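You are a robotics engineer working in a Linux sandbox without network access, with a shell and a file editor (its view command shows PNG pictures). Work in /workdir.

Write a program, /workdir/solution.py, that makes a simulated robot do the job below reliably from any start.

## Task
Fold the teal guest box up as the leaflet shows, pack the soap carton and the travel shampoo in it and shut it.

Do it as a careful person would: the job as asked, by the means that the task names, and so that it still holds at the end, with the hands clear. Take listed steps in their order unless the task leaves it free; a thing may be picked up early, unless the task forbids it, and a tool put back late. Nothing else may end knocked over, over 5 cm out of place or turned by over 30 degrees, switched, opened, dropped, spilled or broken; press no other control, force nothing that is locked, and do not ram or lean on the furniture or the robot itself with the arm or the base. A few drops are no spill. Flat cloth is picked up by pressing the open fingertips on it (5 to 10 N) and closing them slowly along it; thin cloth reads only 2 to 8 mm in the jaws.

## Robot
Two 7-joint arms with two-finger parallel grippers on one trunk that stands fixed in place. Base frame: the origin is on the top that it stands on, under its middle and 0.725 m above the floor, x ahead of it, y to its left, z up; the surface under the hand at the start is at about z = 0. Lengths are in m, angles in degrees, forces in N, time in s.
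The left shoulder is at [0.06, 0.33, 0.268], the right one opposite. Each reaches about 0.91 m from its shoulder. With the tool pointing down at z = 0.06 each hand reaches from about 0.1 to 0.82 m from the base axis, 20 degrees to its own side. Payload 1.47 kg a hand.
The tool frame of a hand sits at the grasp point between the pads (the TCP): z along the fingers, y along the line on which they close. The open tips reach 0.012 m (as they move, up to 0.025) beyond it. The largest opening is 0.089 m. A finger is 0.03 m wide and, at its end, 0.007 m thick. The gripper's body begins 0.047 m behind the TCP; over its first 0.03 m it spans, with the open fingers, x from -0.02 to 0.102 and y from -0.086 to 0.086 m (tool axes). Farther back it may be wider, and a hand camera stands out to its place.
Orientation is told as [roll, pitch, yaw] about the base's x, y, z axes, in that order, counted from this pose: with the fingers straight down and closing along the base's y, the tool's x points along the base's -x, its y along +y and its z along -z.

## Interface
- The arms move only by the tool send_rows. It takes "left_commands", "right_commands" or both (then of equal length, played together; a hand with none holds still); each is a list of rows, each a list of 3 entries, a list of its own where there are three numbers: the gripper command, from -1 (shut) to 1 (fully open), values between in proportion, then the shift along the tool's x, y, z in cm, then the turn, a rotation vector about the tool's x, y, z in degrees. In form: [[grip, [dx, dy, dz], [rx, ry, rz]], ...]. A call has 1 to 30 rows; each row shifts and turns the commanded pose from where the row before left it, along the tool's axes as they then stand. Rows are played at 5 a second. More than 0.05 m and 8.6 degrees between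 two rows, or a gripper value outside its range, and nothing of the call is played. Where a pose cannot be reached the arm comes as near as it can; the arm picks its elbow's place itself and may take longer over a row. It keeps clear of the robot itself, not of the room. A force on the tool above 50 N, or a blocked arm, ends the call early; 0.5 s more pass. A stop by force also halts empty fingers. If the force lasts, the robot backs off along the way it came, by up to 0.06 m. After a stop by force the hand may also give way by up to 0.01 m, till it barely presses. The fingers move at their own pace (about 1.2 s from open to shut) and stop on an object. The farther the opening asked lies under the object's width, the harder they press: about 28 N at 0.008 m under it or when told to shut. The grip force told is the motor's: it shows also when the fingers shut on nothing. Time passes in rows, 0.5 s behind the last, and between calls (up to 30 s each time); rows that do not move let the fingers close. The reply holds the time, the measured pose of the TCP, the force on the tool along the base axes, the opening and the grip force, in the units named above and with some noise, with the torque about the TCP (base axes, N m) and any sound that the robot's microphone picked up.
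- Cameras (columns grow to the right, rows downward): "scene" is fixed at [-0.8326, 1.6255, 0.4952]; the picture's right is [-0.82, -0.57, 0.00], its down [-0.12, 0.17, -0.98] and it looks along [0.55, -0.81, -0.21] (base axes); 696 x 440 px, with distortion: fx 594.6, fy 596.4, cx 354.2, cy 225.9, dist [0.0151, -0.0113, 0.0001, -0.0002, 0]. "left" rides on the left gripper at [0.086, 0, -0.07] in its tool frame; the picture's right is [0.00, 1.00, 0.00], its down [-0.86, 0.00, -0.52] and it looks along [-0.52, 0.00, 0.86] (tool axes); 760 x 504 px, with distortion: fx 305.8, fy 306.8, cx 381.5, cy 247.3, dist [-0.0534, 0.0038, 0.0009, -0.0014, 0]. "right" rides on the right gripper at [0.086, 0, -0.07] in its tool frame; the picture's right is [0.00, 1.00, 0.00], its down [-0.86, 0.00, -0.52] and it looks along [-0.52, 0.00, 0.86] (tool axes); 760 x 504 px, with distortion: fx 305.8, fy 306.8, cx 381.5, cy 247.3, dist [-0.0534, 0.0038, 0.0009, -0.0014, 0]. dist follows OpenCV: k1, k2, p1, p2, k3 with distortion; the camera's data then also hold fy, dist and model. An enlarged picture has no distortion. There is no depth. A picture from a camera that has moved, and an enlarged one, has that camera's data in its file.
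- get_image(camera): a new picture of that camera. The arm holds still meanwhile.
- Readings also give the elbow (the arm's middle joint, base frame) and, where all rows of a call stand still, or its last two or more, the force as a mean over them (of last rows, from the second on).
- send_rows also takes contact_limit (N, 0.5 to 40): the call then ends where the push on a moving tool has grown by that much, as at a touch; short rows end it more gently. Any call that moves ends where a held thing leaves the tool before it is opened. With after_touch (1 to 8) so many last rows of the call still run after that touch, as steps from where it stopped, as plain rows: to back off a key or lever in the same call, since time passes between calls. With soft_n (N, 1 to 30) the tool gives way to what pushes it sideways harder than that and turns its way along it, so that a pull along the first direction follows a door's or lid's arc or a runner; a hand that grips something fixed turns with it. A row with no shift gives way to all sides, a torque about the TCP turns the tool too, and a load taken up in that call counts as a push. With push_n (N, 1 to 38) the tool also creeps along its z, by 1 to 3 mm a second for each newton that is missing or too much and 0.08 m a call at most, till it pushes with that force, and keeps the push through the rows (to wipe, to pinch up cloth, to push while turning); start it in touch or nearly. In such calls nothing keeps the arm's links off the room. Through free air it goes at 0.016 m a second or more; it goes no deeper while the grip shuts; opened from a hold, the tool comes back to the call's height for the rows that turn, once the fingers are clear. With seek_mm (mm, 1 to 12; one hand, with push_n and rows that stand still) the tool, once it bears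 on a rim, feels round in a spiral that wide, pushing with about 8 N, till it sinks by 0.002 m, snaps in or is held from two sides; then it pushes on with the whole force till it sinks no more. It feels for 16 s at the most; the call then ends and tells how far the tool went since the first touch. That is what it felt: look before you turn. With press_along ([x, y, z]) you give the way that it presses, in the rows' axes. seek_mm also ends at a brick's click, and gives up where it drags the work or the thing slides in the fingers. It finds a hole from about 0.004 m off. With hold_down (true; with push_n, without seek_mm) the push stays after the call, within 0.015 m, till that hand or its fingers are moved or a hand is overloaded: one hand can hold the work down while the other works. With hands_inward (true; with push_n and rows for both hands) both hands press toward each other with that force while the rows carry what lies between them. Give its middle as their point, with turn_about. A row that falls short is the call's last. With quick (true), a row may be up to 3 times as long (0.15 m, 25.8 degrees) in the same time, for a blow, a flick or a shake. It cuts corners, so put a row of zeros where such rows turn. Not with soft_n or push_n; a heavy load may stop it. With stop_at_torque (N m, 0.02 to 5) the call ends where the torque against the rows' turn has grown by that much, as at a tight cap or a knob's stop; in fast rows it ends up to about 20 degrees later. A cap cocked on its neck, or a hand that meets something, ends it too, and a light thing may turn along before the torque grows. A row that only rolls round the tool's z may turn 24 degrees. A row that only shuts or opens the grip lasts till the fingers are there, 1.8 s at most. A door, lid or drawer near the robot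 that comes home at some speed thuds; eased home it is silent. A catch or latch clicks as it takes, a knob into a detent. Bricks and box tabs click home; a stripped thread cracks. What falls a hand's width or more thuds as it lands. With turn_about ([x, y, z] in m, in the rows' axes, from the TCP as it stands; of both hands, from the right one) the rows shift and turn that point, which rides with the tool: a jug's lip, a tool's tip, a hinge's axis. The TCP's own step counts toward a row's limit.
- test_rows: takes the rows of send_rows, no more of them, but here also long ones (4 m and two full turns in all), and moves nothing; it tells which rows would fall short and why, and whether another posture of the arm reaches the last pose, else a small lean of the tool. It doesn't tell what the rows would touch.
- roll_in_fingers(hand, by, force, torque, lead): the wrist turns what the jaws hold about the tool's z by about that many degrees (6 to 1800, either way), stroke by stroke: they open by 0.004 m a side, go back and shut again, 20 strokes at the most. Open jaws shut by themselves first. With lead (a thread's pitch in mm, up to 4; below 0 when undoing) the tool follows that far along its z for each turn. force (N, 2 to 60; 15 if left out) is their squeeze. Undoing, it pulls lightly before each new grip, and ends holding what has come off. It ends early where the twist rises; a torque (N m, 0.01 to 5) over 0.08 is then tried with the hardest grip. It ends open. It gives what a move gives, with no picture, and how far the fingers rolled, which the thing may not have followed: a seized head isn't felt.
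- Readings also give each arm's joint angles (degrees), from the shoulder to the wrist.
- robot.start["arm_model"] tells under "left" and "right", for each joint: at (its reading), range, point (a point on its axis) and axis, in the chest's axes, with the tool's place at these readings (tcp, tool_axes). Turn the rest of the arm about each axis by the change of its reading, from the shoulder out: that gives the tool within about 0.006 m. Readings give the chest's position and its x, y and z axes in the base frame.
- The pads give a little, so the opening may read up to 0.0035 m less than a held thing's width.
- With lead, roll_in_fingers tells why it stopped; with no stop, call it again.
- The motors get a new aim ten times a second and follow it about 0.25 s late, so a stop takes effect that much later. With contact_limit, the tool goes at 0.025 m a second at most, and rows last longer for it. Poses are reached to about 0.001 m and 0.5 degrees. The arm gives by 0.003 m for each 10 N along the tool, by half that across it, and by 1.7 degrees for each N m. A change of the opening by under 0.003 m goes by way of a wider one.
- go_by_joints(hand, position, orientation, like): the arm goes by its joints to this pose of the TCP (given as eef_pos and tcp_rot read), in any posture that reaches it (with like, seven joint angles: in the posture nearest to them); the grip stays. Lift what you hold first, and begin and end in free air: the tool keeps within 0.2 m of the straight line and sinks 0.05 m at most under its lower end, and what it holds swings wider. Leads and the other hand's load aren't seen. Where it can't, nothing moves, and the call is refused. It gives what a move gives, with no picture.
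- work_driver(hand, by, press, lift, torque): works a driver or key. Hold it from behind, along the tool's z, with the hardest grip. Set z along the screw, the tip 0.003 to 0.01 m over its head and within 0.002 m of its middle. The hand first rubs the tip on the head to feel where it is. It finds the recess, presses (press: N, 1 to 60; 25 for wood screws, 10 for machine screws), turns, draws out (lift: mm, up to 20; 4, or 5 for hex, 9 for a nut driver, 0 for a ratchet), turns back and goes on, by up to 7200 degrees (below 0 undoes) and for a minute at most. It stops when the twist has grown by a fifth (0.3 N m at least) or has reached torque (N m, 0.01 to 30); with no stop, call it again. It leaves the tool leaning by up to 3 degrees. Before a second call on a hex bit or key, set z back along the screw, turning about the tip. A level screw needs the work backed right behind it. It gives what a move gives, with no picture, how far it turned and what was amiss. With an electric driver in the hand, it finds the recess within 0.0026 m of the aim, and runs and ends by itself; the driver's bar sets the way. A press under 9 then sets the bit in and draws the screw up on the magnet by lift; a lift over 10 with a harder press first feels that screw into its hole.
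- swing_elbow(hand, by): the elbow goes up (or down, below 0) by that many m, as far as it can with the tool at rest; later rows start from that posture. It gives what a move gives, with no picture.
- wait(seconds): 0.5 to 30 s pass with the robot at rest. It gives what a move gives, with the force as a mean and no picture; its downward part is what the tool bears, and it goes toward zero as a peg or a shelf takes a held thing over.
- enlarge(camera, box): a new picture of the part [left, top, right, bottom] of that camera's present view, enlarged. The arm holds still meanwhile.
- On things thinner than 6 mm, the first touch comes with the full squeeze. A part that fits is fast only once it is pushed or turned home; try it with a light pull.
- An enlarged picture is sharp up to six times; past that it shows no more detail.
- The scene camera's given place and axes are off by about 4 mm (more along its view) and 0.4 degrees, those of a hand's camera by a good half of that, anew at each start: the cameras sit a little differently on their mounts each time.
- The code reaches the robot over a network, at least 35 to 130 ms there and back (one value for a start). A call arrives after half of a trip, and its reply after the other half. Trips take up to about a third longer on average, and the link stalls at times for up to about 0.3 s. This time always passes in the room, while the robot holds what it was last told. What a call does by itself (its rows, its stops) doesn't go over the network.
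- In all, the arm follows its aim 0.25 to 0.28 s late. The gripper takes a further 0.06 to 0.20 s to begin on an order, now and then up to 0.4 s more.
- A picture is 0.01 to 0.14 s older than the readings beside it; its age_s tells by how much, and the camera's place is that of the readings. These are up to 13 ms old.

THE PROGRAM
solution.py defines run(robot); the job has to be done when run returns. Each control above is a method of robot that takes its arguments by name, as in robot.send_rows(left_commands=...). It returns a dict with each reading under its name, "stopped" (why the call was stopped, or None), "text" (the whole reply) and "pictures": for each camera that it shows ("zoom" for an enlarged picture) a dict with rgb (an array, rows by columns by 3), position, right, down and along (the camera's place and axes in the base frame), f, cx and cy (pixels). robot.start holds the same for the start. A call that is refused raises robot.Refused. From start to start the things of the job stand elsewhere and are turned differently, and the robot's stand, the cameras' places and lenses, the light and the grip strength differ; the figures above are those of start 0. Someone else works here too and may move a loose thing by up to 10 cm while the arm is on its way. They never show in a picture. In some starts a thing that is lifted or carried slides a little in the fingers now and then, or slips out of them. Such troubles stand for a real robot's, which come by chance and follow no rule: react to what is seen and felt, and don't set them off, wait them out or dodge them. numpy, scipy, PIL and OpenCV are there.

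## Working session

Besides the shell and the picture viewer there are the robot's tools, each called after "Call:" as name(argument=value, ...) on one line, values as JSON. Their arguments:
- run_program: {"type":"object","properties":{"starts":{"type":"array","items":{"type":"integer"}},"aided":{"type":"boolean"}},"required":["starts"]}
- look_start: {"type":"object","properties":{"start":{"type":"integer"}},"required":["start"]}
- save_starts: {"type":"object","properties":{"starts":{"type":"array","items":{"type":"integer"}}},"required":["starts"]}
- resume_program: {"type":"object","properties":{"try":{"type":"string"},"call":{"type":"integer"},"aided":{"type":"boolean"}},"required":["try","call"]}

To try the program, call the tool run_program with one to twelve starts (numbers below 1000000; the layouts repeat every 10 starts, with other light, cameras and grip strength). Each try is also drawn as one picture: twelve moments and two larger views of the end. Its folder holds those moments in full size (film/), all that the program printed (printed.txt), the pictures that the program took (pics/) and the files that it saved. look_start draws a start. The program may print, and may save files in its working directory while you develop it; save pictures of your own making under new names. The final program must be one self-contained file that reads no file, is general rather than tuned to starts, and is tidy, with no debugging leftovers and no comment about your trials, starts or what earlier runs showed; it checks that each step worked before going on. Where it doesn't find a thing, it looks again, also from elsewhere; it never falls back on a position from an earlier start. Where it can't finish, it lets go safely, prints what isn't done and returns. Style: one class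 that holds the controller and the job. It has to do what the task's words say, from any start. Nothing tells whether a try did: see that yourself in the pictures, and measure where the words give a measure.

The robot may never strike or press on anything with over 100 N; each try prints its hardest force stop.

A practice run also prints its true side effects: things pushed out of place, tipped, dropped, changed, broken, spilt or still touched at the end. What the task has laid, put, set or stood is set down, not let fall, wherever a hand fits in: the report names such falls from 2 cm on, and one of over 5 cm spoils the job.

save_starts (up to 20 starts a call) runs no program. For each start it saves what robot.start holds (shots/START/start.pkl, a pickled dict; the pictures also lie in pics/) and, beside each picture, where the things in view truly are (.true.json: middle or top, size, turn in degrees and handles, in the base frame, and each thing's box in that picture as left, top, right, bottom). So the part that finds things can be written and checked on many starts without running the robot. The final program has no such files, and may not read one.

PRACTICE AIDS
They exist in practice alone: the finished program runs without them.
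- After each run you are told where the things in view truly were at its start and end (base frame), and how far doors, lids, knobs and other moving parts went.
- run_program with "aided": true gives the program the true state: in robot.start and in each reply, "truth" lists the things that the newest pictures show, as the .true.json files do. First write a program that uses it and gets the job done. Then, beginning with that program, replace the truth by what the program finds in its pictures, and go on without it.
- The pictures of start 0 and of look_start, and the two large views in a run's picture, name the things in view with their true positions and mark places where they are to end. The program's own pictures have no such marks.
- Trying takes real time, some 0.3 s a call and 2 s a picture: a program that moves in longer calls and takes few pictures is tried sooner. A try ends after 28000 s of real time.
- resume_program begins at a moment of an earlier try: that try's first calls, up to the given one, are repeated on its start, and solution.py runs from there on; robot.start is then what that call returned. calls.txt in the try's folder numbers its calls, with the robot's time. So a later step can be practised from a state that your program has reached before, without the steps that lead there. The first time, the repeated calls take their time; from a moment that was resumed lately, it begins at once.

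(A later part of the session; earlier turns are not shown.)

```bash
cd /workdir/dev; cat src/20_card.py src/25_see.py
```

```text
    # ------------------------------------------------------------------ the box's shape

    def at(self, u, v, z=0.0):
        return self.centre + self.axes @ np.array([u, v, z]) / 1000

    def set_frame(self, centre, yaw):
        self.centre, self.axes = np.array([centre[0], centre[1], 0.0]), turn(Z, yaw)

    def placements(self, folds):
        """For each panel, the turn and the shift that take it from the flat blank to its folded place."""
        placed = {None: (np.eye(3), np.zeros(3))}
        for name, panel in BLANK.items():
            frame, origin = placed[panel.parent]
            step = turn(np.cross(panel.out, Z), folds[name])
            placed[name] = frame @ step, origin + frame @ (panel.crease - step @ panel.crease)
        return placed

    def corners(self):
        """All corners of all panels, in metres from the box's middle along its own axes."""
        placed = self.placements(self.folds)
        return np.vstack([panel.outline @ placed[name][0].T + placed[name][1] for name, panel in BLANK.items()]) / 1000

    def swung(self, pose, name, degrees):
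        """A pose carried along by a panel as it folds on by `degrees`."""
        frame, origin = self.placements(self.folds)[BLANK[name].parent]
        pivot = self.at(*(frame @ BLANK[name].crease + origin))
        step = turn(self.axes @ frame @ np.cross(BLANK[name].out, Z), degrees)
        return Pose(pivot + step @ (pose.tip - pivot), step @ pose.axes, pose.gap)

    def on_panel(self, name, point, axes=np.eye(3), folds=None):
        """A pose given on the flat blank, where its panel takes it; `folds` overrides some angles."""
        frame, origin = self.placements({**self.folds, **(folds or {})})[name]
        return Pose(self.at(*(frame @ point + origin)), self.axes @ frame @ axes, 0.0)

    def lies_flat(self, name):
        return name is None or (self.folds[name] < 5 and self.lies_flat(BLANK[name].parent))

    def on_flat_card(self, points):
        """Whether each point lies well inside the big panels that are flat on the table."""
        u, v, _ = (1000 * (points - self.centre) @ self.axes).T
        nearest = -90 if self.lies_flat("front") else -35
        inside = (abs(u) < 65) & (v > nearest) & (v < 255)
        for side in (1, -1):
            if self.lies_flat(("inner", side)):
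                inside |= (side * u > 0) & (side * u < 185) & (abs(v) < 35)
        return inside

    def flat_spots(self):
        spots = np.array([self.at(u, v, CARD) for u in range(-180, 181, 20) for v in range(-85, 251, 15)])
        return spots[self.on_flat_card(spots)]

    # ------------------------------------------------------------------ reading pictures

    def view(self, hand):
        shot = self.robot.get_image(camera=hand)["pictures"][hand]
        lens = np.array([[shot["f"], 0, shot["cx"]], [0, shot["fy"], shot["cy"]], [0, 0, 1]])
        rgb = cv2.undistort(shot["rgb"], lens, np.array(shot["dist"])).astype(np.float32)
        some = rgb[::8, ::8].reshape(-1, 3)
        table = np.median(some[(some[:, 1] < 1.3 * some[:, 0]) & (some[:, 1] > 80)], axis=0)
        red, green, blue = cv2.split(cv2.GaussianBlur(rgb / table, (0, 0), 0.8))
        teal = (green - red) / (green + red + 0.05) * (blue < 1.45 * green + 0.02)
        yellow = (green - blue) / (green + blue + 0.1)
        shares = {"box": (teal - 0.08) / 0.14,
                  "soap": np.minimum(0.15 - abs(yellow - 0.195), 0.17 - 3 * teal) / 0.09,
                  "shampoo": np.minimum(-teal - 0.025, 0.02 - 2 * yellow) / 0.06}
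        view = View(hand, np.array(shot["position"]), np.array([shot[axis] for axis in ("right", "down", "along")]),
                    lens, None, None, None)
        dark = cv2.morphologyEx(np.uint8((green < 0.36) & (teal < 0.12)), cv2.MORPH_OPEN, np.ones((9, 9)))
        hidden = (cv2.dilate(dark, np.ones((5, 5))) | self.robot_in(view, dark.shape)) > 0
        colours = {name: np.where(hidden & (share < 0.5), 0, np.clip(2 * share - 1, -1, 1)).astype(np.float32)
                   for name, share in shares.items()}
        for name in ITEMS:
            colours[name][shares["box"] > 0.5] = -0.2
            colours["box"][shares[name] > 0.5] = 0
        colours["box"] = cv2.resize(colours["box"], None, fx=0.25, fy=0.25, interpolation=cv2.INTER_AREA)
        tint = cv2.GaussianBlur(green - red, (0, 0), 0.8)
        strongest = cv2.dilate(tint * (teal > 0.15), np.ones((9, 9)))
        slopes = np.dstack([cv2.Sobel(tint, -1, *order, scale=1 / 8) / np.maximum(strongest, 0.04) * (strongest > 0.02)
                            for order in ((1, 0), (0, 1))])
        return view._replace(hidden=hidden & (teal < 0.15), slopes=slopes, colours=colours)

    def robot_in(self, view, shape):
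        """A mask of where the robot's own pale parts stand in a view."""
        mask, other = np.zeros(shape, np.uint8), self.measured(OTHER[view.hand])
        mask[int(0.9 * shape[0]):] = 1
        parts = [(other.tip - other.axes[:, 2] * back, 0.05) for back in np.arange(0.11, 0.35, 0.03)]
        parts += [(other.tip + other.axes @ [x, 0, -0.11], 0.033) for x in (-0.04, 0.06, 0.09)]
        feet = [(self.shoulder(hand) * [1, 1, 0], 0.065) for hand in HANDS] + [(X * 0.005, 0.055)]
        parts += [(foot + Z * z, radius if z < 0.02 else 0.05) for foot, radius in feet for z in np.arange(0, 0.2, 0.03)]
        ring = np.array([(cosd(a), sind(a), 0) for a in range(0, 360, 30)])
        for middle, radius in parts:
            outline = middle + radius * (ring if middle[2] < 0.02 else ring @ tool(Y + 0.01 * Z, middle - view.place).T)
            pixels, depths = self.project(view, outline)
            if depths.min() > 0.01:
                cv2.fillPoly(mask, [pixels.astype(np.int32)], 1)
        return mask

    def mounted(self, view):
        """The camera's place and axes, with what is known of how it sits on its mount."""
        mount = self.mounts[view.hand]
        return view.place + mount[:3] @ view.axes, cv2.Rodrigues(mount[3:])[0].T @ view.axes

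    def project(self, view, points):
        """The pixels and the depths of points."""
        place, axes = self.mounted(view)
        seen = (points - place) @ (view.lens @ axes).T
        return seen[:, :2] / np.maximum(seen[:, 2:], 0.005), seen[:, 2]

    def rays(self, view, pixels):
        return np.c_[pixels, np.ones(len(pixels))] @ np.linalg.inv(view.lens).T @ self.mounted(view)[1]

    def agreement(self, views, name, parts):
        """How much of a thing's colour its parts cover, less what else they cover. Parts are (outline, coloured)."""
        total, breaks = 0.0, np.cumsum([len(outline) for outline, _ in parts])
        for view in views:
            colour = view.colours[name]
            scale = colour.shape[1] / view.hidden.shape[1]
            pixels = (self.project(view, np.vstack([outline for outline, _ in parts]))[0] + 0.5) * scale - 0.5
            left, top = np.clip(pixels.min(axis=0), 0, colour.shape[::-1]).astype(int)
            right, bottom = np.clip(pixels.max(axis=0) + 2, 0, colour.shape[::-1]).astype(int)
            if right <= left or bottom <= top:
                continue
            mask, corners = np.zeros((bottom - top, right - left), np.uint8), np.int32(16 * (pixels - [left, top]))
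            shapes = [(corners[end - len(outline):end], outline, coloured) for end, (outline, coloured) in zip(breaks, parts)]
            if name != "box":
                shapes.sort(key=lambda shape: -np.linalg.norm(shape[1].mean(axis=0) - view.place))
            for shape, _, coloured in shapes:
                cv2.fillPoly(mask, [shape if name == "box" else cv2.convexHull(shape)], coloured, shift=4)
            total += float(np.sum(mask * colour[top:bottom, left:right]))
        return total

    @staticmethod
    def climb(merit, starts, steps, keep=1):
        """The best place near the `keep` best of the starts, and its merit."""
        found = []
        for start in sorted(starts, key=merit)[-keep:]:
            options = {"initial_simplex": np.vstack([start, start + np.diag(steps)]), "maxfev": 70}
            found.append(minimize(lambda place: -merit(place), start, method="Nelder-Mead", options=options))
        best = min(found, key=lambda result: result.fun)
        return best.x, -best.fun

    # ------------------------------------------------------------------ finding the box

    def panel_frames(self, folds):
        """Each panel's turn and shift (mm) in the box's own axes."""
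        placed = self.placements(folds)
        return (np.array([placed[name][part] for name in NAMES]) for part in (0, 1))

    def traced(self, folds):
        """The points of all panels' outlines, in metres along the box's own axes."""
        frames, origins = self.panel_frames(folds)
        points = (np.einsum("nij,nj->ni", frames[EDGES.panel], EDGES.point) + origins[EDGES.panel]) / 1000
        return [points[EDGES.outline == number] for number in range(len(NAMES))]

    def cover(self, views, outlines, place):
        """The agreement of the box with the views when it stands at `place`: x, y and yaw."""
        frame, centre = turn(Z, place[2]), np.r_[place[:2], 0.0]
        return self.agreement(views, "box", [(outline @ frame.T + centre, 1) for outline in outlines])

    def place(self):
        return np.r_[self.centre[:2], heading(self.axes[:, 0])]

    def search_box(self, views, starts, keep):
        """Takes the best place near the starts, if it is clearly better than the expected one."""
        outlines = self.traced(self.folds)
        place, merit = self.climb(lambda place: self.cover(views, outlines, place), starts, [0.012, 0.012, 5], keep)
        if self.centre is None or merit > self.cover(views, outlines, self.place()) + 100:
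            self.set_frame(place, place[2])

    def search_folds(self, views):
        """Takes the state, on the way from the folds last seen to the expected ones, that the views show."""
        shares, before = np.linspace(-0.1, 1.2, 27), self.last_seen
        states = [{name: before[name] + share * (self.folds[name] - before[name]) for name in NAMES} for share in shares]
        merits = [self.cover(views, self.traced(folds), self.place()) for folds in states]
        self.folds = states[np.argmax(merits - 60 * np.sqrt(abs(shares - 1)))]

    def scan_folds(self, views, likely):
        """Tries each fold over its whole range, both with the next panel turning along and with it keeping its slope."""
        for name in (name for name in NAMES if self.doubt(name) > 0.1):
            angles = np.r_[self.folds[name], likely[name], np.arange(-64 if name == "lid" else -8, 121, 8)]
            following = [other for other in NAMES if BLANK[other].parent == name and BLANK[other].out @ BLANK[name].out > 0]
            options = [{**self.folds, name: angle, **{other: self.folds[other] + self.folds[name] - angle for other in kept}}
                       for kept in [[]] + [following] * bool(following) for angle in angles]
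            self.folds = max(options, key=lambda folds: self.cover(views, self.traced(folds), self.place())
                             - 5 * np.sqrt(abs(folds[name] - likely[name])))

    def first_hits(self, eye, rays, frames, origins):
        """The depth at which each ray meets the box, and the panel that it meets."""
        depths, panels = np.full(len(rays), np.inf), np.full(len(rays), -1)
        for number, (frame, origin) in enumerate(zip(frames, origins)):
            start, along = 1000 * (eye - origin) @ frame, 1000 * rays @ frame
            depth = (CARD / 2 - start[2]) / (along[:, 2] + 1e-9)
            hit = (depth > 0) & (depth < depths) & (panel_at(start + depth[:, None] * along) == number)
            depths[hit], panels[hit] = depth[hit], number
        return depths, panels

    def visible_edges(self, view, frames, origins):
        """Where teal should end in a view: points, their panels, the ways across, and which are on the outline.

        It ends at the outline of a face and, where a brown cut edge lies before more card, at that edge's far side.
        """
        eye, own = self.mounted(view)[0], frames[EDGES.panel]
        outs, faces = np.einsum("nij,nj->ni", own, EDGES.out), own[:, :, 2]
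        points = np.einsum("nij,nj->ni", own, EDGES.point) / 1000 + origins[EDGES.panel]
        points += outs * np.select([EDGES.cut, points[:, 2] < 0.003], [0.0, -0.0008], 0.0005)[:, None]
        sight = (eye - points) / np.linalg.norm(eye - points, axis=1)[:, None]
        facing, cut_shows = np.sum(faces * sight, axis=1), EDGES.cut & (np.sum(outs * sight, axis=1) > 0.4)
        faces = faces * np.sign(facing)[:, None] * CARD / 2000
        pixels, depths = self.project(view, points)
        across = (self.project(view, points + np.cross(faces, outs))[0] - pixels)[:, ::-1] * [1, -1]
        outward = np.where(cut_shows[:, None], -faces, 0.001 * outs)
        across *= np.sign(np.sum(across * (self.project(view, points + outward)[0] - pixels), axis=1))[:, None]
        across /= np.linalg.norm(across, axis=1)[:, None] + 1e-9
        near, far = (self.project(view, points + side * faces)[0] for side in (1, -1))
        before, inside = self.first_hits(eye, self.rays(view, near - 3 * across), frames, origins)
        behind = self.first_hits(eye, self.rays(view, far + 3 * across), frames, origins)[0]
        outermost = np.isinf(behind)
        on_card = cut_shows & ~outermost & (behind > depths + 0.004) & (before > depths - 0.004)
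        at_face = (inside == EDGES.panel) & (abs(facing) > 0.15) & (outermost | on_card)
        apart = pixels[at_face, None] - pixels[cut_shows]
        at_face[at_face] = ~np.any((abs(np.sum(apart * across[cut_shows], axis=2)) < 3 + 0.6 / depths[cut_shows])
                                   & (np.linalg.norm(apart, axis=2) < 4 + 1.3 / depths[cut_shows])
                                   & (depths[at_face, None] > depths[cut_shows] + 0.008), axis=1)
        return (np.r_[(points + faces)[at_face], (points - faces)[on_card]], np.r_[EDGES.panel[at_face], EDGES.panel[on_card]],
                np.r_[across[at_face], -across[on_card]], np.r_[outermost[at_face], outermost[on_card]])

    @staticmethod
    def end_of_teal(view, pixels, across, reach):
        """How far from each pixel, along `across` and within `reach`, the teal falls off; NaN if it does not."""
        steps = np.arange(-reach - 1, reach + 2)
        lines = np.float32(pixels[:, None] + steps[:, None] * across[:, None])
        slopes = cv2.remap(view.slopes, lines, None, cv2.INTER_LINEAR)
        covered = cv2.remap(np.uint8(view.hidden), np.float32(lines + 3 * across[:, None]), None, cv2.INTER_NEAREST)
        falls = -np.einsum("nsi,ni->ns", slopes, across)
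        aslant = abs(np.einsum("nsi,ni->ns", slopes, across[:, ::-1] * [1, -1]))
        before, peak, after = falls[:, :-2], falls[:, 1:-1], falls[:, 2:]
        merit = (peak - aslant[:, 1:-1]) * ((peak >= before) & (peak > after) & (covered[:, 1:-1] == 0))
        best = np.arange(len(pixels)), np.argmax(merit * (1 - 0.5 * abs(steps[1:-1]) / reach), axis=1)
        offsets = steps[1:-1][best[1]] + ((after - before) / (4 * peak - 2 * before - 2 * after + 1e-9))[best]
        return np.where(merit[best] > 0.08, offsets, np.nan)

    def match_edges(self, view, reach):
        """For points on the box's edges: how many pixels off the view has them, and how they move with the box's
        place, its folds and the camera's mount. Also their depths, and which of them lie on the box's outline."""
        frames, origins = self.panel_frames(self.folds)
        frames, origins = self.axes @ frames, self.centre + origins @ self.axes.T / 1000
        points, panels, across, outermost = self.visible_edges(view, frames, origins)
        pixels, depths = self.project(view, points)
        used = np.flatnonzero((depths > 0.03) & np.all((pixels > 4) & (pixels + 5 < view.hidden.shape[::-1]), axis=1))
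        used = used[~view.hidden[tuple(np.int32(pixels + 3 * across)[used].T[::-1])]]
        points, panels, across, outermost, pixels, depths = (
            values[used] for values in (points, panels, across, outermost, pixels, depths))
        offsets = self.end_of_teal(view, pixels, across, reach) if len(used) else np.zeros(0)
        eye, axes = self.mounted(view)
        lens_axes = view.lens @ axes
        pull = (across @ lens_axes[:2] - np.outer(np.sum(across * pixels, axis=1), lens_axes[2])) / depths[:, None]
        pivots = np.einsum("nij,nj->ni", frames, [panel.crease for panel in BLANK.values()]) / 1000 + origins
        hinges = np.einsum("nij,nj->ni", frames, np.cross([panel.out for panel in BLANK.values()], Z))
        by_fold = np.einsum("nki,ni->nk", np.cross(hinges, points[:, None] - pivots), pull) * HANGS_ON[panels]
        changes = np.c_[pull[:, :2], np.radians(np.cross(points - self.centre, pull)[:, 2]), np.radians(by_fold),
                        -pull @ axes.T, -np.cross(points - eye, pull) @ axes.T]
        return offsets, changes, depths, outermost

    def follow_box(self, views):
        """Fits the box near its expected state. Returns how many points of its outline are found, and of how many."""
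        expected, changed = self.folds, self.folds != self.last_seen
        for _ in range(1 + changed):
            self.search_box(views, [self.place()], 1)
            if changed:
                self.folds = expected
                self.search_folds(views)
        mounts, found = self.mounts, self.fit_box(views, [0.003, 0.003, 1.5] + [self.doubt(name) for name in NAMES], 0.2)
        self.mounts = mounts
        return found

    def find_box(self, views):
        """Looks for the box everywhere and in every state. The flat blank also shows how the cameras sit."""
        everywhere = [np.array([x, y, yaw]) for x in (0.1, 0.2, 0.3) for y in np.arange(-0.3, 0.31, 0.075)
                      for yaw in range(-180, 180, 20)]
        expected, options = (self.centre, self.axes, self.folds, self.mounts), []
        if self.centre is None:
            self.search_box(views, everywhere, 6)
            found, looked_for = self.fit_box(views, [0.02, 0.02, 10] + [0.001] * len(NAMES), 1.0)
            options.append((found / max(looked_for, 100), self.centre, self.axes, self.folds, self.mounts))
        else:
            for starts in ([self.place()], everywhere):
                for folds in (expected[2], self.last_seen):
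                    self.centre, self.axes, self.folds, self.mounts = *expected[:2], folds, expected[3]
                    self.search_box(views, starts, 4)
                    for _ in range(2):
                        self.scan_folds(views, folds)
                        self.search_box(views, [self.place()], 1)
                    found, looked_for = self.fit_box(views, [0.005, 0.005, 3] + [2 * self.doubt(name) for name in NAMES], 0.2)
                    options.append((found / max(looked_for, 100), self.centre, self.axes, self.folds, expected[3]))
                if max(option[0] for option in options) > 0.8:
                    break
        share, *best = max(options, key=lambda option: option[0])
        self.log('   <find_box', [round(option[0], 2) for option in options])  #dbg
        self.centre, self.axes, self.folds, self.mounts = best if share > 0.6 else expected
        if share > 0.6:
            self.last_seen = dict(self.folds)
        return share > 0.6

    def doubt(self, name):
        """How far a fold may be from its expected angle."""
        if name == "floor" or kind(name) in SIDE_WALL and name[1] in self.locked:
            return 0.01
        return 1.0 if self.lies_flat(name) else 1.5 if self.locked and name in ("front", "back") else 4.0

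    def fit_box(self, views, doubt, mount_doubt):
        """Moves the box's place and folds, within their `doubt`, onto the edges in the views.

        Returns how many points of its outline are found there, and how many are in view.
        """
        def state():
            return np.r_[self.place(), [self.folds[name] for name in NAMES], self.mounts["left"], self.mounts["right"]]

        expected, spread = state(), np.r_[doubt, mount_doubt * np.tile(MOUNT_DOUBT, 2)]
        for reach in (14, 14, 9, 6, 4, 4):
            off = expected - state()
            off[2] = wrap(off[2])
            matrix, vector, found = np.diag(spread ** -2.0), off * spread ** -2.0, []
            for view in views:
                offsets, changes, depths, outermost = self.match_edges(view, reach)
                mount = np.zeros((len(offsets), 12))
                mount[:, 6 * HANDS.index(view.hand):][:, :6] = changes[:, -6:]
                changes, noise = np.c_[changes[:, :-6], mount], 0.5 + 0.12 / depths
                weights = np.nan_to_num(0.25 / (noise ** 2 + (offsets * 3 / reach) ** 2))
                matrix += (changes.T * weights) @ changes
                vector += changes.T @ (weights * np.nan_to_num(offsets))
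                found += list((abs(offsets) < 2.5 * noise)[outermost])
            new = state() + spread * np.linalg.solve(matrix * np.outer(spread, spread), vector * spread)
            self.set_frame(new, new[2])
            self.folds = dict(zip(NAMES, new[3:-12].tolist()))
            self.mounts = dict(zip(HANDS, new[-12:].reshape(2, 6)))
        return sum(found), len(found)

    # ------------------------------------------------------------------ finding soap and shampoo

    def colour_spots(self, views, name):
        """The places on the table over which the views show patches of an item's colour, largest first."""
        spots = []
        for view in views:
            mask = cv2.morphologyEx(np.uint8(view.colours[name] > 0.3), cv2.MORPH_OPEN, np.ones((3, 3)))
            _, _, stats, middles = cv2.connectedComponentsWithStats(mask)
            for area, ray in zip(stats[1:, cv2.CC_STAT_AREA], self.rays(view, middles[1:])):
                spot = view.place + ray * (0.015 - view.place[2]) / min(ray[2], -1e-6)
                if area > 12 and -0.08 < spot[0] < 0.5 and abs(spot[1]) < 0.9:
                    spots.append((area, spot[:2]))
        return [spot for _, spot in sorted(spots, key=lambda spot: -spot[0])]

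    def fit_item(self, views, name, size, starts):
        """The best place for an item near the starts: how many pixels bear it out, and the item."""
        parts = item_parts(name, size)

        def cover(place, views=views):
            frame, centre = turn(Z, place[2]), np.r_[place[:2], size[2] / 2]
            return self.agreement(views, name, [(outline @ frame.T + centre, tint) for outline, tint in parts])

        place = self.climb(cover, starts, [0.008, 0.008, 8], 4)[0]
        place, merit = self.climb(cover, [place], [0.003, 0.003, 3])
        area = cover(place, [view._replace(colours={name: abs(view.colours[name])}) for view in views])
        self.log(f'   <item {name} {place.round(3)} {size[1]} merit {merit:.0f} area {area:.0f}')  #dbg
        return merit * (merit > 0.4 * area), Item(np.r_[place[:2], size[2] / 2], place[2], size)

    def find_item(self, views, name):
        """Notes where an item lies, flat or on its side. False if the views do not show enough of it."""
        known, spots = self.items.get(name), self.colour_spots(views, name)[:5]
        if not spots:
            return False
        length, width, height = known.size if known else ITEMS[name]
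        starts = [np.r_[spot - offset * length * np.array([cosd(yaw), sind(yaw)]), yaw] for spot in spots
                  for offset in ((0.42, -0.4) if name == "shampoo" else (0.1,)) for yaw in range(0, 360, 12)]
        guesses = [(1.0, (length, width, height), starts), (0.78, (length, height, width), starts)]
        if known:
            guesses.append((1.25, known.size, [np.r_[known.centre[:2], known.yaw]]))
        found = [(trust, *self.fit_item(views, name, size, starts)) for trust, size, starts in guesses]
        _, merit, item = max(found, key=lambda option: option[0] * option[1])
        if merit > ENOUGH_OF[name]:
            self.items[name] = item
        return merit > ENOUGH_OF[name]

    def slid_in_fingers(self, view, name, cap):
        """How far (m) a held item's middle lies from the fingertips along the hand's x; its cap is on the side `cap`."""
        hand, parts = self.measured(view.hand), item_parts(name, self.items[name].size)

        def cover(slide):
            frame = hand.axes @ turn(Y, slide[2]) @ np.diag([cap, 1, 1])
            centre = hand.tip + hand.axes @ [slide[0], 0, slide[1]]
            return self.agreement([view], name, [(outline @ frame.T + centre, tint) for outline, tint in parts])

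        starts = [np.array([along, 0.0, pitch]) for along in np.arange(-0.024, 0.025, 0.006) for pitch in (-15, 0, 15)]
        slide = self.climb(lambda slide: cover(slide) * (1 - abs(slide) @ [0, 5, 0.002]), starts, [0.003, 0.003, 4], 2)[0]
        self.log(f'   <slid {name} {slide.round(4)} {cover(slide):.0f}')  #dbg
        return slide[0]
```

```bash
cd /workdir/dev; sed -n 88,128p src/10_arms.py; cat src/30_look.py src/80_job.py src/90_dbg.py src/60_items.py
```

```text
                jacobian = np.vstack([jacobian, np.cross(axes, points[3] - points) @ inward * (np.arange(7) < 3)])
            step = np.degrees(jacobian.T @ np.linalg.solve(jacobian @ jacobian.T + 1e-5 * np.eye(len(error)), error))
            joints = joints + step * min(1.0, 25 / np.abs(step).max(initial=1e-9))
        return joints

    def worst_crowding(self, hand, joints, poses):
        """The most that the arm is crowded as rows lead it through the poses."""
        worst = -1.0
        for pose in poses:
            joints = self.solve(hand, joints, pose, 2)
            worst = max(worst, self.crowding(hand, joints).max())
        missed = np.linalg.norm(self.chain(hand, joints)[0] - tcp_of(poses[-1]))
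        return worst if missed < 0.003 else worst + 1.0

    def wrist_angle(self, hand, pose):
        """The camera's bearing from the arm's own plane; the wrist cannot turn through 180 degrees."""
        upright = Rotation.align_vectors([-Z], [pose.axes[:, 2]])[0].as_matrix() @ pose.axes
        return wrap(heading(upright[:, 0]) - heading(pose.tip - self.shoulder(hand)))

    def best_posture(self, hand, poses):
        """The crowding, and an elbow-up posture at the first pose swung as far as all the poses need."""
        bearing = -SIDE[hand] * heading(poses[0].tip - self.shoulder(hand))
        seed = np.array([bearing, -10.0, 0.0, 140.0, 0.0, 50.0, SIDE[hand] * self.wrist_angle(hand, poses[0])])
        upright, found = self.solve(hand, seed, poses[0], 10, 0.0), []
        for offsets in ((0.0, 0.03, 0.06, 0.09, 0.12, 0.15, 0.18), (-0.04, -0.08, -0.12)):
            joints = upright
            for aside in offsets:
                joints = self.solve(hand, joints, poses[0], 6, aside)
                if abs(joints[2]) > 90:
                    joints = joints * [1, -1, 1, 1, 1, 1, 1] + [180, 0, 180, 0, 0, 0, 0]
                joints[::2] = wrap(joints[::2])
                found.append((self.worst_crowding(hand, joints, poses), joints))
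                if found[-1][0] < -0.005:
                    return found[-1]
        return min(found, key=lambda option: option[0])

    # ------------------------------------------------------------------ moving

    @staticmethod
    def row(last, pose):
        shift = 100 * last.axes.T @ (tcp_of(pose) - tcp_of(last))
    # ------------------------------------------------------------------ looking

    def look(self, view):
        """Brings the box's place and folds up to date. False if the view speaks against what is expected."""
        expected, in_view = (self.centre, self.axes, self.folds), self.match_edges(view, 4)[3].sum()
        found, looked_for = self.follow_box([view])
        self.dbg_look(found, looked_for, in_view)  #dbg
        if found < max(20, 0.55 * looked_for):
            self.centre, self.axes, self.folds = expected
            return in_view < 30
        self.last_seen = dict(self.folds)
        return True

    def confirm(self, hand):
        if not self.look(self.view(hand)):
            raise Failed("the box does not look as it should")

    def check_box(self, hand):
        """Looks at the box just before touching it, and gives the step up if it has been moved."""
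        before = [self.at(u, v) for u in (-150, 150) for v in (-100, 100)]
        self.confirm(hand)
        after = [self.at(u, v) for u in (-150, 150) for v in (-100, 100)]
        if np.linalg.norm(np.subtract(after, before), axis=1).max() > 0.015:
            raise Failed("the box is not where it was")

    def check_item(self, hand, name):
        before = self.items[name]
        if not self.find_item([self.view(hand)], name):
            raise Failed(f"the {name} is not to be seen where it was")
        now = self.items[name]
        turned = wrap(now.yaw - before.yaw) if name == "shampoo" else wrap(2 * (now.yaw - before.yaw)) / 2
        self.items[name] = now._replace(yaw=before.yaw + turned)
        if np.linalg.norm(now.centre - before.centre) > 0.025 or abs(turned) > 15 or now.size != before.size:
            raise Failed(f"the {name} is not where it was")

    def clear_height(self):
        """A height at which fingertips pass over all of the box."""
        return max(0.1, self.corners()[:, 2].max() + 0.035)

    def overview(self, hand):
        pose = Pose(np.array([0.31, self.centre[1], 0.25]), tool(X), OPEN)
        self.make_room(hand, pose.tip)
        self.travel(hand, pose, 0.25)
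        self.confirm(hand)

    def survey(self):
        """Looks from one place after another till all that is lost is found."""
        views, clear = [], self.clear_height()
        for x, y, z, outward in VIEWPOINTS:
            hands = sorted((hand for hand in HANDS if self.room[hand] > y + 0.1),
                           key=lambda hand: SIDE[hand] * self.aim[hand].tip[1])
            for hand in hands:
                pose = Pose(np.array([x, SIDE[hand] * y, max(z, clear)]), tool(turn(Z, SIDE[hand] * outward) @ X), OPEN)
                self.travel(hand, pose, max(self.aim[hand].tip[2], clear))
            views += [self.view(hand) for hand in hands]
            if hands and len(views) > 2:
                self.lost = {name for name in sorted(self.lost)
                             if not (self.find_box(views) if name == "box" else self.find_item(views, name))}
                self.dbg_state('survey')  #dbg
                if not self.lost:
                    return
        raise GiveUp(f"the {min(self.lost)} is nowhere to be seen")

    # ------------------------------------------------------------------ the job

    def repeat(self, action, done, trouble, tries=3):
        """Does `action` till `done()` holds. After each mishap the hands let go and all is looked at anew."""
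        for tries_left in range(tries, -1, -1):
            try:
                if self.unsure:
                    self.hands_off()
                    self.survey()
                    self.unsure = False
                if done():
                    return
                if tries_left:
                    action()
            except (Failed, self.robot.Refused) as mishap:
                print(f"Looking again: {mishap}.")
                self.log('   <%d> MISHAP' % self.robot.n, mishap)  #dbg
                self.lost.add("box")
                self.unsure = True
        raise GiveUp(trouble)

    def hands_off(self):
        """Sets down or lets go of whatever the hands hold, and lifts them clear."""
        if self.held:
            with suppress(Failed):
                self.check_held()
                self.put_aside()
        if self.held:
            self.touch_down(self.held.hand, floor=0.004, speed=0.025)
            with suppress(Failed):
                self.release()
        for hand in HANDS:
            self.resync(hand)
            if 0.0008 < self.width(hand) < 0.01:
                self.set_gap(hand, 0.035)
        for hand in HANDS:
            self.rise(hand, self.clear_height())

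    def find_things(self):
        self.repeat(self.survey, lambda: not self.lost, "the hands cannot look round")

    def do(self):
        steps = [("find the box, the soap and the shampoo", self.find_things),
                 ("clear the work place", self.clear_place),
                 ("crease the front wall", self.crease_front_wall),
                 ("crease the front ears", self.crease_front_ears),
                 ("crease the back ears and the side walls", self.crease_side_flaps),
                 ("set up and lock the walls", self.set_up_walls),
                 ("pack the soap and the shampoo", self.pack),
                 ("crease the lid's flaps", self.prepare_lid),
                 ("shut the lid", self.close_box)]
        try:
            while steps:
                steps[0][1]()
                self.log('   <%d> DONE' % self.robot.n, steps[0][0])  #dbg
                steps.pop(0)
            print("The box is folded, packed and shut.")
        except GiveUp as trouble:
            print(f"Stopped: {trouble}. Not done: {'; '.join(what for what, _ in steps)}.")
        self.hands_off()
    # ---- dev only
    def dbg_init(self):
        import time, pickle
        np.set_printoptions(precision=4, suppress=True, linewidth=200)
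        self.t0 = time.time(); self.shots = []; self.truth = {}; self.verbose = True
        self.scene = self.robot.start.get('pictures', {}).get('scene'); self.press = ''; self.fresh = set()
        job = self
        class Count:
            def __init__(s, r): s.r = r; s.start = r.start; s.Refused = r.Refused; s.n = 0
            def __getattr__(s, k):
                f = getattr(s.r, k)
                def g(**kw):
                    s.n += 1; r = f(**kw); job.note(r)
                    if k == 'get_image' and not FAKE: job.save_look(r, kw['camera'])
                    return r
                return g
        self.robot = Count(self.robot); self.note(self.robot.start)
    def note(self, r):
        if 'clock' not in r: return
        for t in r.get('truth', []): self.truth[t['name'].replace('teal guest box ', '')] = t
        for l in r.get('text', '').split('\n'):
            if l.startswith('hardest press') and l != self.press: self.press = l; print('!!!!', l)
    def dbg_row(self, paths, options):
        import time, sys
        f = sys._getframe(1); names = []
        while f and len(names) < 3:
            if f.f_code.co_name not in ('play', 'move', '<lambda>', 'run'): names.append(f.f_code.co_name)
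            f = f.f_back
            if f and f.f_code.co_name == 'run': break
        for h in paths:
            m = self.measured(h, self.aim[h].gap); e = 1000 * (m.tip - self.aim[h].tip)
            ea = np.degrees(np.linalg.norm(Rotation.from_matrix(m.axes.T @ self.aim[h].axes).as_rotvec()))
            loc = '' if self.centre is None else np.round(1000 * self.axes.T @ (m.tip - self.centre), 1)
            c = self.crowding(h, self.joints(h))
            o = OTHER[h]; fo = self.force(o); fo = f" O={fo.round().astype(int)}" if len(paths) == 1 and np.linalg.norm(fo) > 2.5 else ''
            self.log(f"[{self.robot.n} {self.reply['clock']:.0f}s] {'<'.join(names)} {h[0]} p={m.tip.round(3)} b={loc} e={e.round(1)}/{ea:.0f} F={self.reply[h+'_ft_force']} w={1000*self.width(h):.1f}" + fo
                  + (f" CROWD{c.argmax()}={c.max():.3f}" if c.max() > 0.004 and c.argmax() < 9 else '') + f" j={self.joints(h).round().astype(int)}" , (self.reply['stopped'] or '').replace('the force on the tool changed by as much as was asked', 'touch').split(';')[0].split('(the read')[0][11:90],
                  *[l for l in self.reply['text'].split('\n') if any(w in l for w in ('sound', 'short', 'heard', 'click'))])
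    def log(self, *a):
        t = ' '.join(str(x) for x in a)
        with open('log.txt', 'a') as f: f.write(t + '\n')
        if '<test' not in t and ('blocked' in t or 'short' in t or 'its limit' in t or 'click' in t): print(t[:50], t[-70:])
    def true_state(self):
        K = self.truth; t = K['teal guest box']
        names = {'front wall': 'front', 'back wall': 'back', 'lid': 'lid', 'tuck flap': 'tuck'}
        for w, s in (('left', -1), ('right', 1)):
            for a, b in (('front ear',) * 2, ('back ear',) * 2, ('outer wall', 'outer'), ('wall top', 'rim'), ('inner wall', 'inner'), ('lid wing', 'wing')): names[w + ' ' + a] = (b, s)
        return t, {k: K[n]['now'] for n, k in names.items() if n in self.fresh}
    def dbg_state(self, tag):
        nm = lambda k: k[:2].upper() if isinstance(k, str) else ''.join(w[0] for w in k[0].split()) + '+-'[k[1] < 0]
        if self.centre is None: return self.log(f'   ({self.robot.n}) {tag} no box')
        if 'teal guest box' not in self.truth:
            return self.log(f'   ({self.robot.n}) {tag} at {self.place().round(3)}', ' '.join(f'{nm(k)}={v:.0f}' for k, v in self.folds.items() if abs(v) > 3), self.lost or '')
        t, F = self.true_state(); e = 1000 * self.axes.T @ (self.centre - t['centre'])
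        its = [f"{k}:{(1000 * (v.centre - self.truth[n]['centre']))[:2].round().astype(int)}" for k, n in (('soap', 'soap carton'), ('shampoo', 'travel shampoo')) for v in [self.items.get(k)] if v and n in self.fresh and tag == 'survey']
        self.log(f"   ({self.robot.n}) {tag} err {e[0]:.1f} {e[1]:.1f} {wrap(self.place()[2] - t['yaw']):.1f}", ' '.join(f'{nm(k)}{self.folds[k] - v:+.0f}' for k, v in F.items() if abs(self.folds[k] - v) > 4.5), *its, self.lost or '')
    def dbg_look(self, found, n, in_view):
        self.dbg_state(f"{'ok' if found >= max(20, .55 * n) else 'REJ'} {found}/{n}({in_view})")
    def peek(self, tag, cam):
        if PEEK and tag in PEEK: self.robot.get_image(camera=cam)
    def save_look(self, r, cam):
        import pickle, os, sys
        f = sys._getframe(2); tag = f.f_locals['tag'] if f.f_code.co_name == 'peek' else ''
        while not tag or tag.endswith('<'):
            f = f.f_back; n = f.f_code.co_name
            if n in ('confirm', '<listcomp>'): continue
            tag += n + '<' * (n in ('check_box', 'check_item', 'overview'))
        c = dict(r['pictures'][cam]); rgb = c.pop('rgb'); self.fresh = {t['name'].replace('teal guest box ', '') for t in r.get('truth', [])}
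        os.makedirs('looks', exist_ok=True)
        cv2.imwrite(f'looks/{self.robot.n:03d}.png', rgb[..., ::-1], [cv2.IMWRITE_PNG_COMPRESSION, 1])
        pickle.dump(dict(tag=tag, hand=cam, cam=c, truth=r.get('truth'), known=dict(self.truth), centre=self.centre, axes=self.axes, folds=dict(self.folds), last_seen=dict(self.last_seen), mounts=dict(self.mounts),
                         locked=list(self.locked), items={k: tuple(v) for k, v in self.items.items()}, poses={h: tuple(self.measured(h)) for h in HANDS}, joints={h: self.joints(h) for h in HANDS}), open(f'looks/{self.robot.n:03d}.pkl', 'wb'))
        self.angles(r, tag)
    def angles(self, r, tag=''):
        o = []
        for t in sorted(r.get('truth', []), key=lambda t: t['name']):
            n = t['name'].split()
            if 'now' in t and abs(t['now']) > 1.5: o.append(''.join(w[0] for w in n[3:]).upper() + ('g' if n[-1] == 'wing' else '') + f"={t['now']:.0f}")
            if t['name'] == 'teal guest box': o.insert(0, f"box={t['centre']} yaw={t['yaw']} tilt={t['tilt']}")
        self.log(f'   <{self.robot.n}> {tag}:', ' '.join(o))
    # ------------------------------------------------------------------ soap and shampoo

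    def item_grasp(self, name, camera, lean):
        """A grasp across an item's width with the camera over one end, the hand leaning towards an end."""
        centre, yaw, (_, width, height) = self.items[name]
        along = turn(Z, yaw) @ X
        tip = centre + along * 0.02 * np.sign(lean) * (abs(lean) >= 30)
        tip[2] = (0.011 if lean == 0 else 0.003 + FINGER / 2 * abs(sind(lean))) + max(height - 0.024, 0.0) / 2
        return Pose(tip, turn(np.cross(Z, along), lean) @ tool(camera * along), width + 0.026)

    def easiest_grasp(self, name):
        """The hand, and the camera's end and the lean as `item_grasp` takes them."""
        ways = [(hand, camera, lean) for hand in HANDS for camera in (1, -1) for lean in (0, 15, -15, 30, -30, 42, -42, 52, -52)]
        across = {hand: np.linalg.norm((self.items[name].centre - self.shoulder(hand))[:2]) for hand in HANDS}
        plans = []
        for way in sorted(ways, key=lambda way: abs(way[2]) + 100 * across[way[0]] + 100 * ((name, way) in self.no_good)):
            hand, grasp = way[0], self.item_grasp(name, *way[1:])
            poses = [drawn_back(grasp, 0.08), grasp]
            merit = min(0.7 - across[hand], *(self.body_clearance(pose) - 0.012 for pose in poses))
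            if merit > -0.015:
                merit = min(merit, 0.004 - self.best_posture(hand, poses)[0])
            else:
                merit -= 1
            if merit > -0.03:
                self.make_room(hand, grasp.tip)
                merit -= 0.5 * (not all(self.reachable(hand, pose) for pose in poses))
            self.log('   <way', name, way, round(merit, 3))  #dbg
            plans.append((merit - 0.05 * ((name, way) in self.no_good), way))
            if plans[-1][0] > 0:
                break
        return max(plans)[1]

    def pick(self, name):
        """Lifts an item. Returns the grip on it."""
        self.lost.add(name)
        hand, camera, lean = self.easiest_grasp(name)
        grasp, width = self.item_grasp(name, camera, lean), self.items[name].size[1]
        self.log('   <pick', name, hand, camera, lean)  #dbg
        self.make_room(hand, grasp.tip)
        try:
            self.travel(hand, drawn_back(grasp, 0.08), 0.1, then=[grasp])
        except Failed:
            self.no_good.append((name, (hand, camera, lean)))
            raise
        self.check_item(hand, name)
        grasp = self.item_grasp(name, camera, lean)
        self.move(hand, drawn_back(grasp, 0.045), speed=0.08)
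        if self.move(hand, grasp, speed=0.025, contact_limit=10) and self.aim[hand].tip[2] > grasp.tip[2] + 0.005:
            raise Failed(f"a finger came down on the {name}")
        self.set_gap(hand, width - 0.01)
        if not width - 0.005 < self.width(hand) < width + 0.005:
            self.set_gap(hand, grasp.gap)
            raise Failed(f"the fingers did not take the {name} squarely")
        self.held = Grip(name, hand, grasp, camera, lean)
        self.move(hand, lifted(drawn_back(self.aim[hand], 0.04), 0.01), speed=0.1)
        self.check_held()
        return self.held

    def check_held(self):
        name = self.held.name
        if self.width(self.held.hand) < self.items[name].size[1] - 0.007:
            self.held = None
            raise Failed(f"the {name} has slipped from the fingers")

    def bring_over(self, pose, height):
        """Carries the held item at `height` to above where the hand's pose is `pose`."""
        hand = self.held.hand
        pose = pose._replace(gap=self.aim[hand].gap)
        self.make_room(hand, pose.tip)
        self.travel(hand, lifted(pose, height - pose.tip[2]), height, then=[pose])
        self.check_held()

    def release(self):
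        """Opens the fingers, rises, and looks where the item has come to lie."""
        (name, hand, _, camera, _), self.held = self.held, None
        tip, axes, _ = self.aim[hand]
        self.items[name] = self.items[name]._replace(centre=tip, yaw=heading(camera * axes[:, 0]))
        self.set_gap(hand, self.items[name].size[1] + 0.006)
        self.rise(hand, 0.1)
        view = self.view(hand)
        self.look(view)
        if not self.find_item([view], name):
            raise Failed(f"the {name} is not to be seen where it was put")
        self.lost.discard(name)

    def put_aside(self):
        """Sets the held item down beside the work place, where nothing else lies."""
        name, hand, grasp = self.held[:3]
        taken = [(corner, 0.07) for corner in self.centre + self.corners() @ self.axes.T]
        taken += [(spot, 0.09) for spot in self.flat_spots()]
        taken += [(self.items[other].centre, 0.14) for other in ITEMS if other != name]
        plans = []
        for y in np.arange(0.345, max(0.35, self.room[hand] - 0.1), 0.06):
            for bearing in (90, -90, 50, -50):
                x = 0.06 + np.sqrt(max(0.23 ** 2 - (y - 0.33) ** 2, 0.0)) - 0.015 * cosd(bearing)
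                place = np.array([x, SIDE[hand] * y, grasp.tip[2]])
                pose = Pose(place, turn(Z, bearing - heading(grasp.axes[:, 0])) @ grasp.axes, grasp.gap)
                free = min(np.linalg.norm((place - spot)[:2]) - margin for spot, margin in taken)
                crowding = self.best_posture(hand, [lifted(pose, 0.05), pose, lifted(pose, 0.09)])[0]
                plans.append((min(free, 0.0) - max(crowding, 0.0) - 0.02 * y - 0.005 * cosd(bearing), pose))
        self.bring_over(max(plans, key=lambda plan: plan[0])[1], max(0.06, self.aim[hand].tip[2]))
        self.touch_down(hand, floor=grasp.tip[2] - 0.004, speed=0.025)
        self.release()

    def clear_place(self):
        def move_away(name):
            self.pick(name)
            self.put_aside()

        for name in ITEMS:
            self.repeat(lambda: move_away(name), lambda: abs(self.items[name].centre[1]) > 0.325,
                        f"the {name} could not be put aside", tries=5)

    def place_in_box(self, name):
        """How far (mm) an item lies to the right of the box's middle, or None if it is not inside."""
        u, v, _ = 1000 * self.axes.T @ (self.items[name].centre - self.centre)
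        return u if abs(u) < 70 and abs(v) < 40 else None

    def put_in_box(self):
        """Lowers the held item into the free half of the box, lengthwise between the front and the back wall."""
        name, hand, grasp, camera, _ = self.held
        side = -np.sign(sum(self.packed.values())) or SIDE[hand]

        def over(height, slid=0.0):
            place = self.at(side * (55 - 500 * self.items[name].size[1]), 1.5 + 1000 * slid, 1000 * height)
            return Pose(place, tool(-self.axes[:, 1]), self.aim[hand].gap)

        lowest = grasp.tip[2] + CARD / 1000
        self.bring_over(over(lowest), lowest + 0.077)
        view = self.view(hand)
        self.look(view)
        self.move(hand, over(lowest + 0.07, self.slid_in_fingers(view, name, camera)), speed=0.05)
        self.touch_down(hand, floor=lowest - 0.004, speed=0.025)
        self.check_held()
        if self.measured(hand).tip[2] > lowest + 0.03:
            raise Failed(f"the {name} met the box's rim")
        self.release()

    def pack(self):
        def pack_one(name):
            if self.pick(name).lean:
                self.put_aside()
            else:
                self.put_in_box()

        for name in ITEMS:
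            self.repeat(lambda: pack_one(name), lambda: self.place_in_box(name) is not None,
                        f"the {name} could not be packed", tries=7)
            self.packed[name] = self.place_in_box(name)
```

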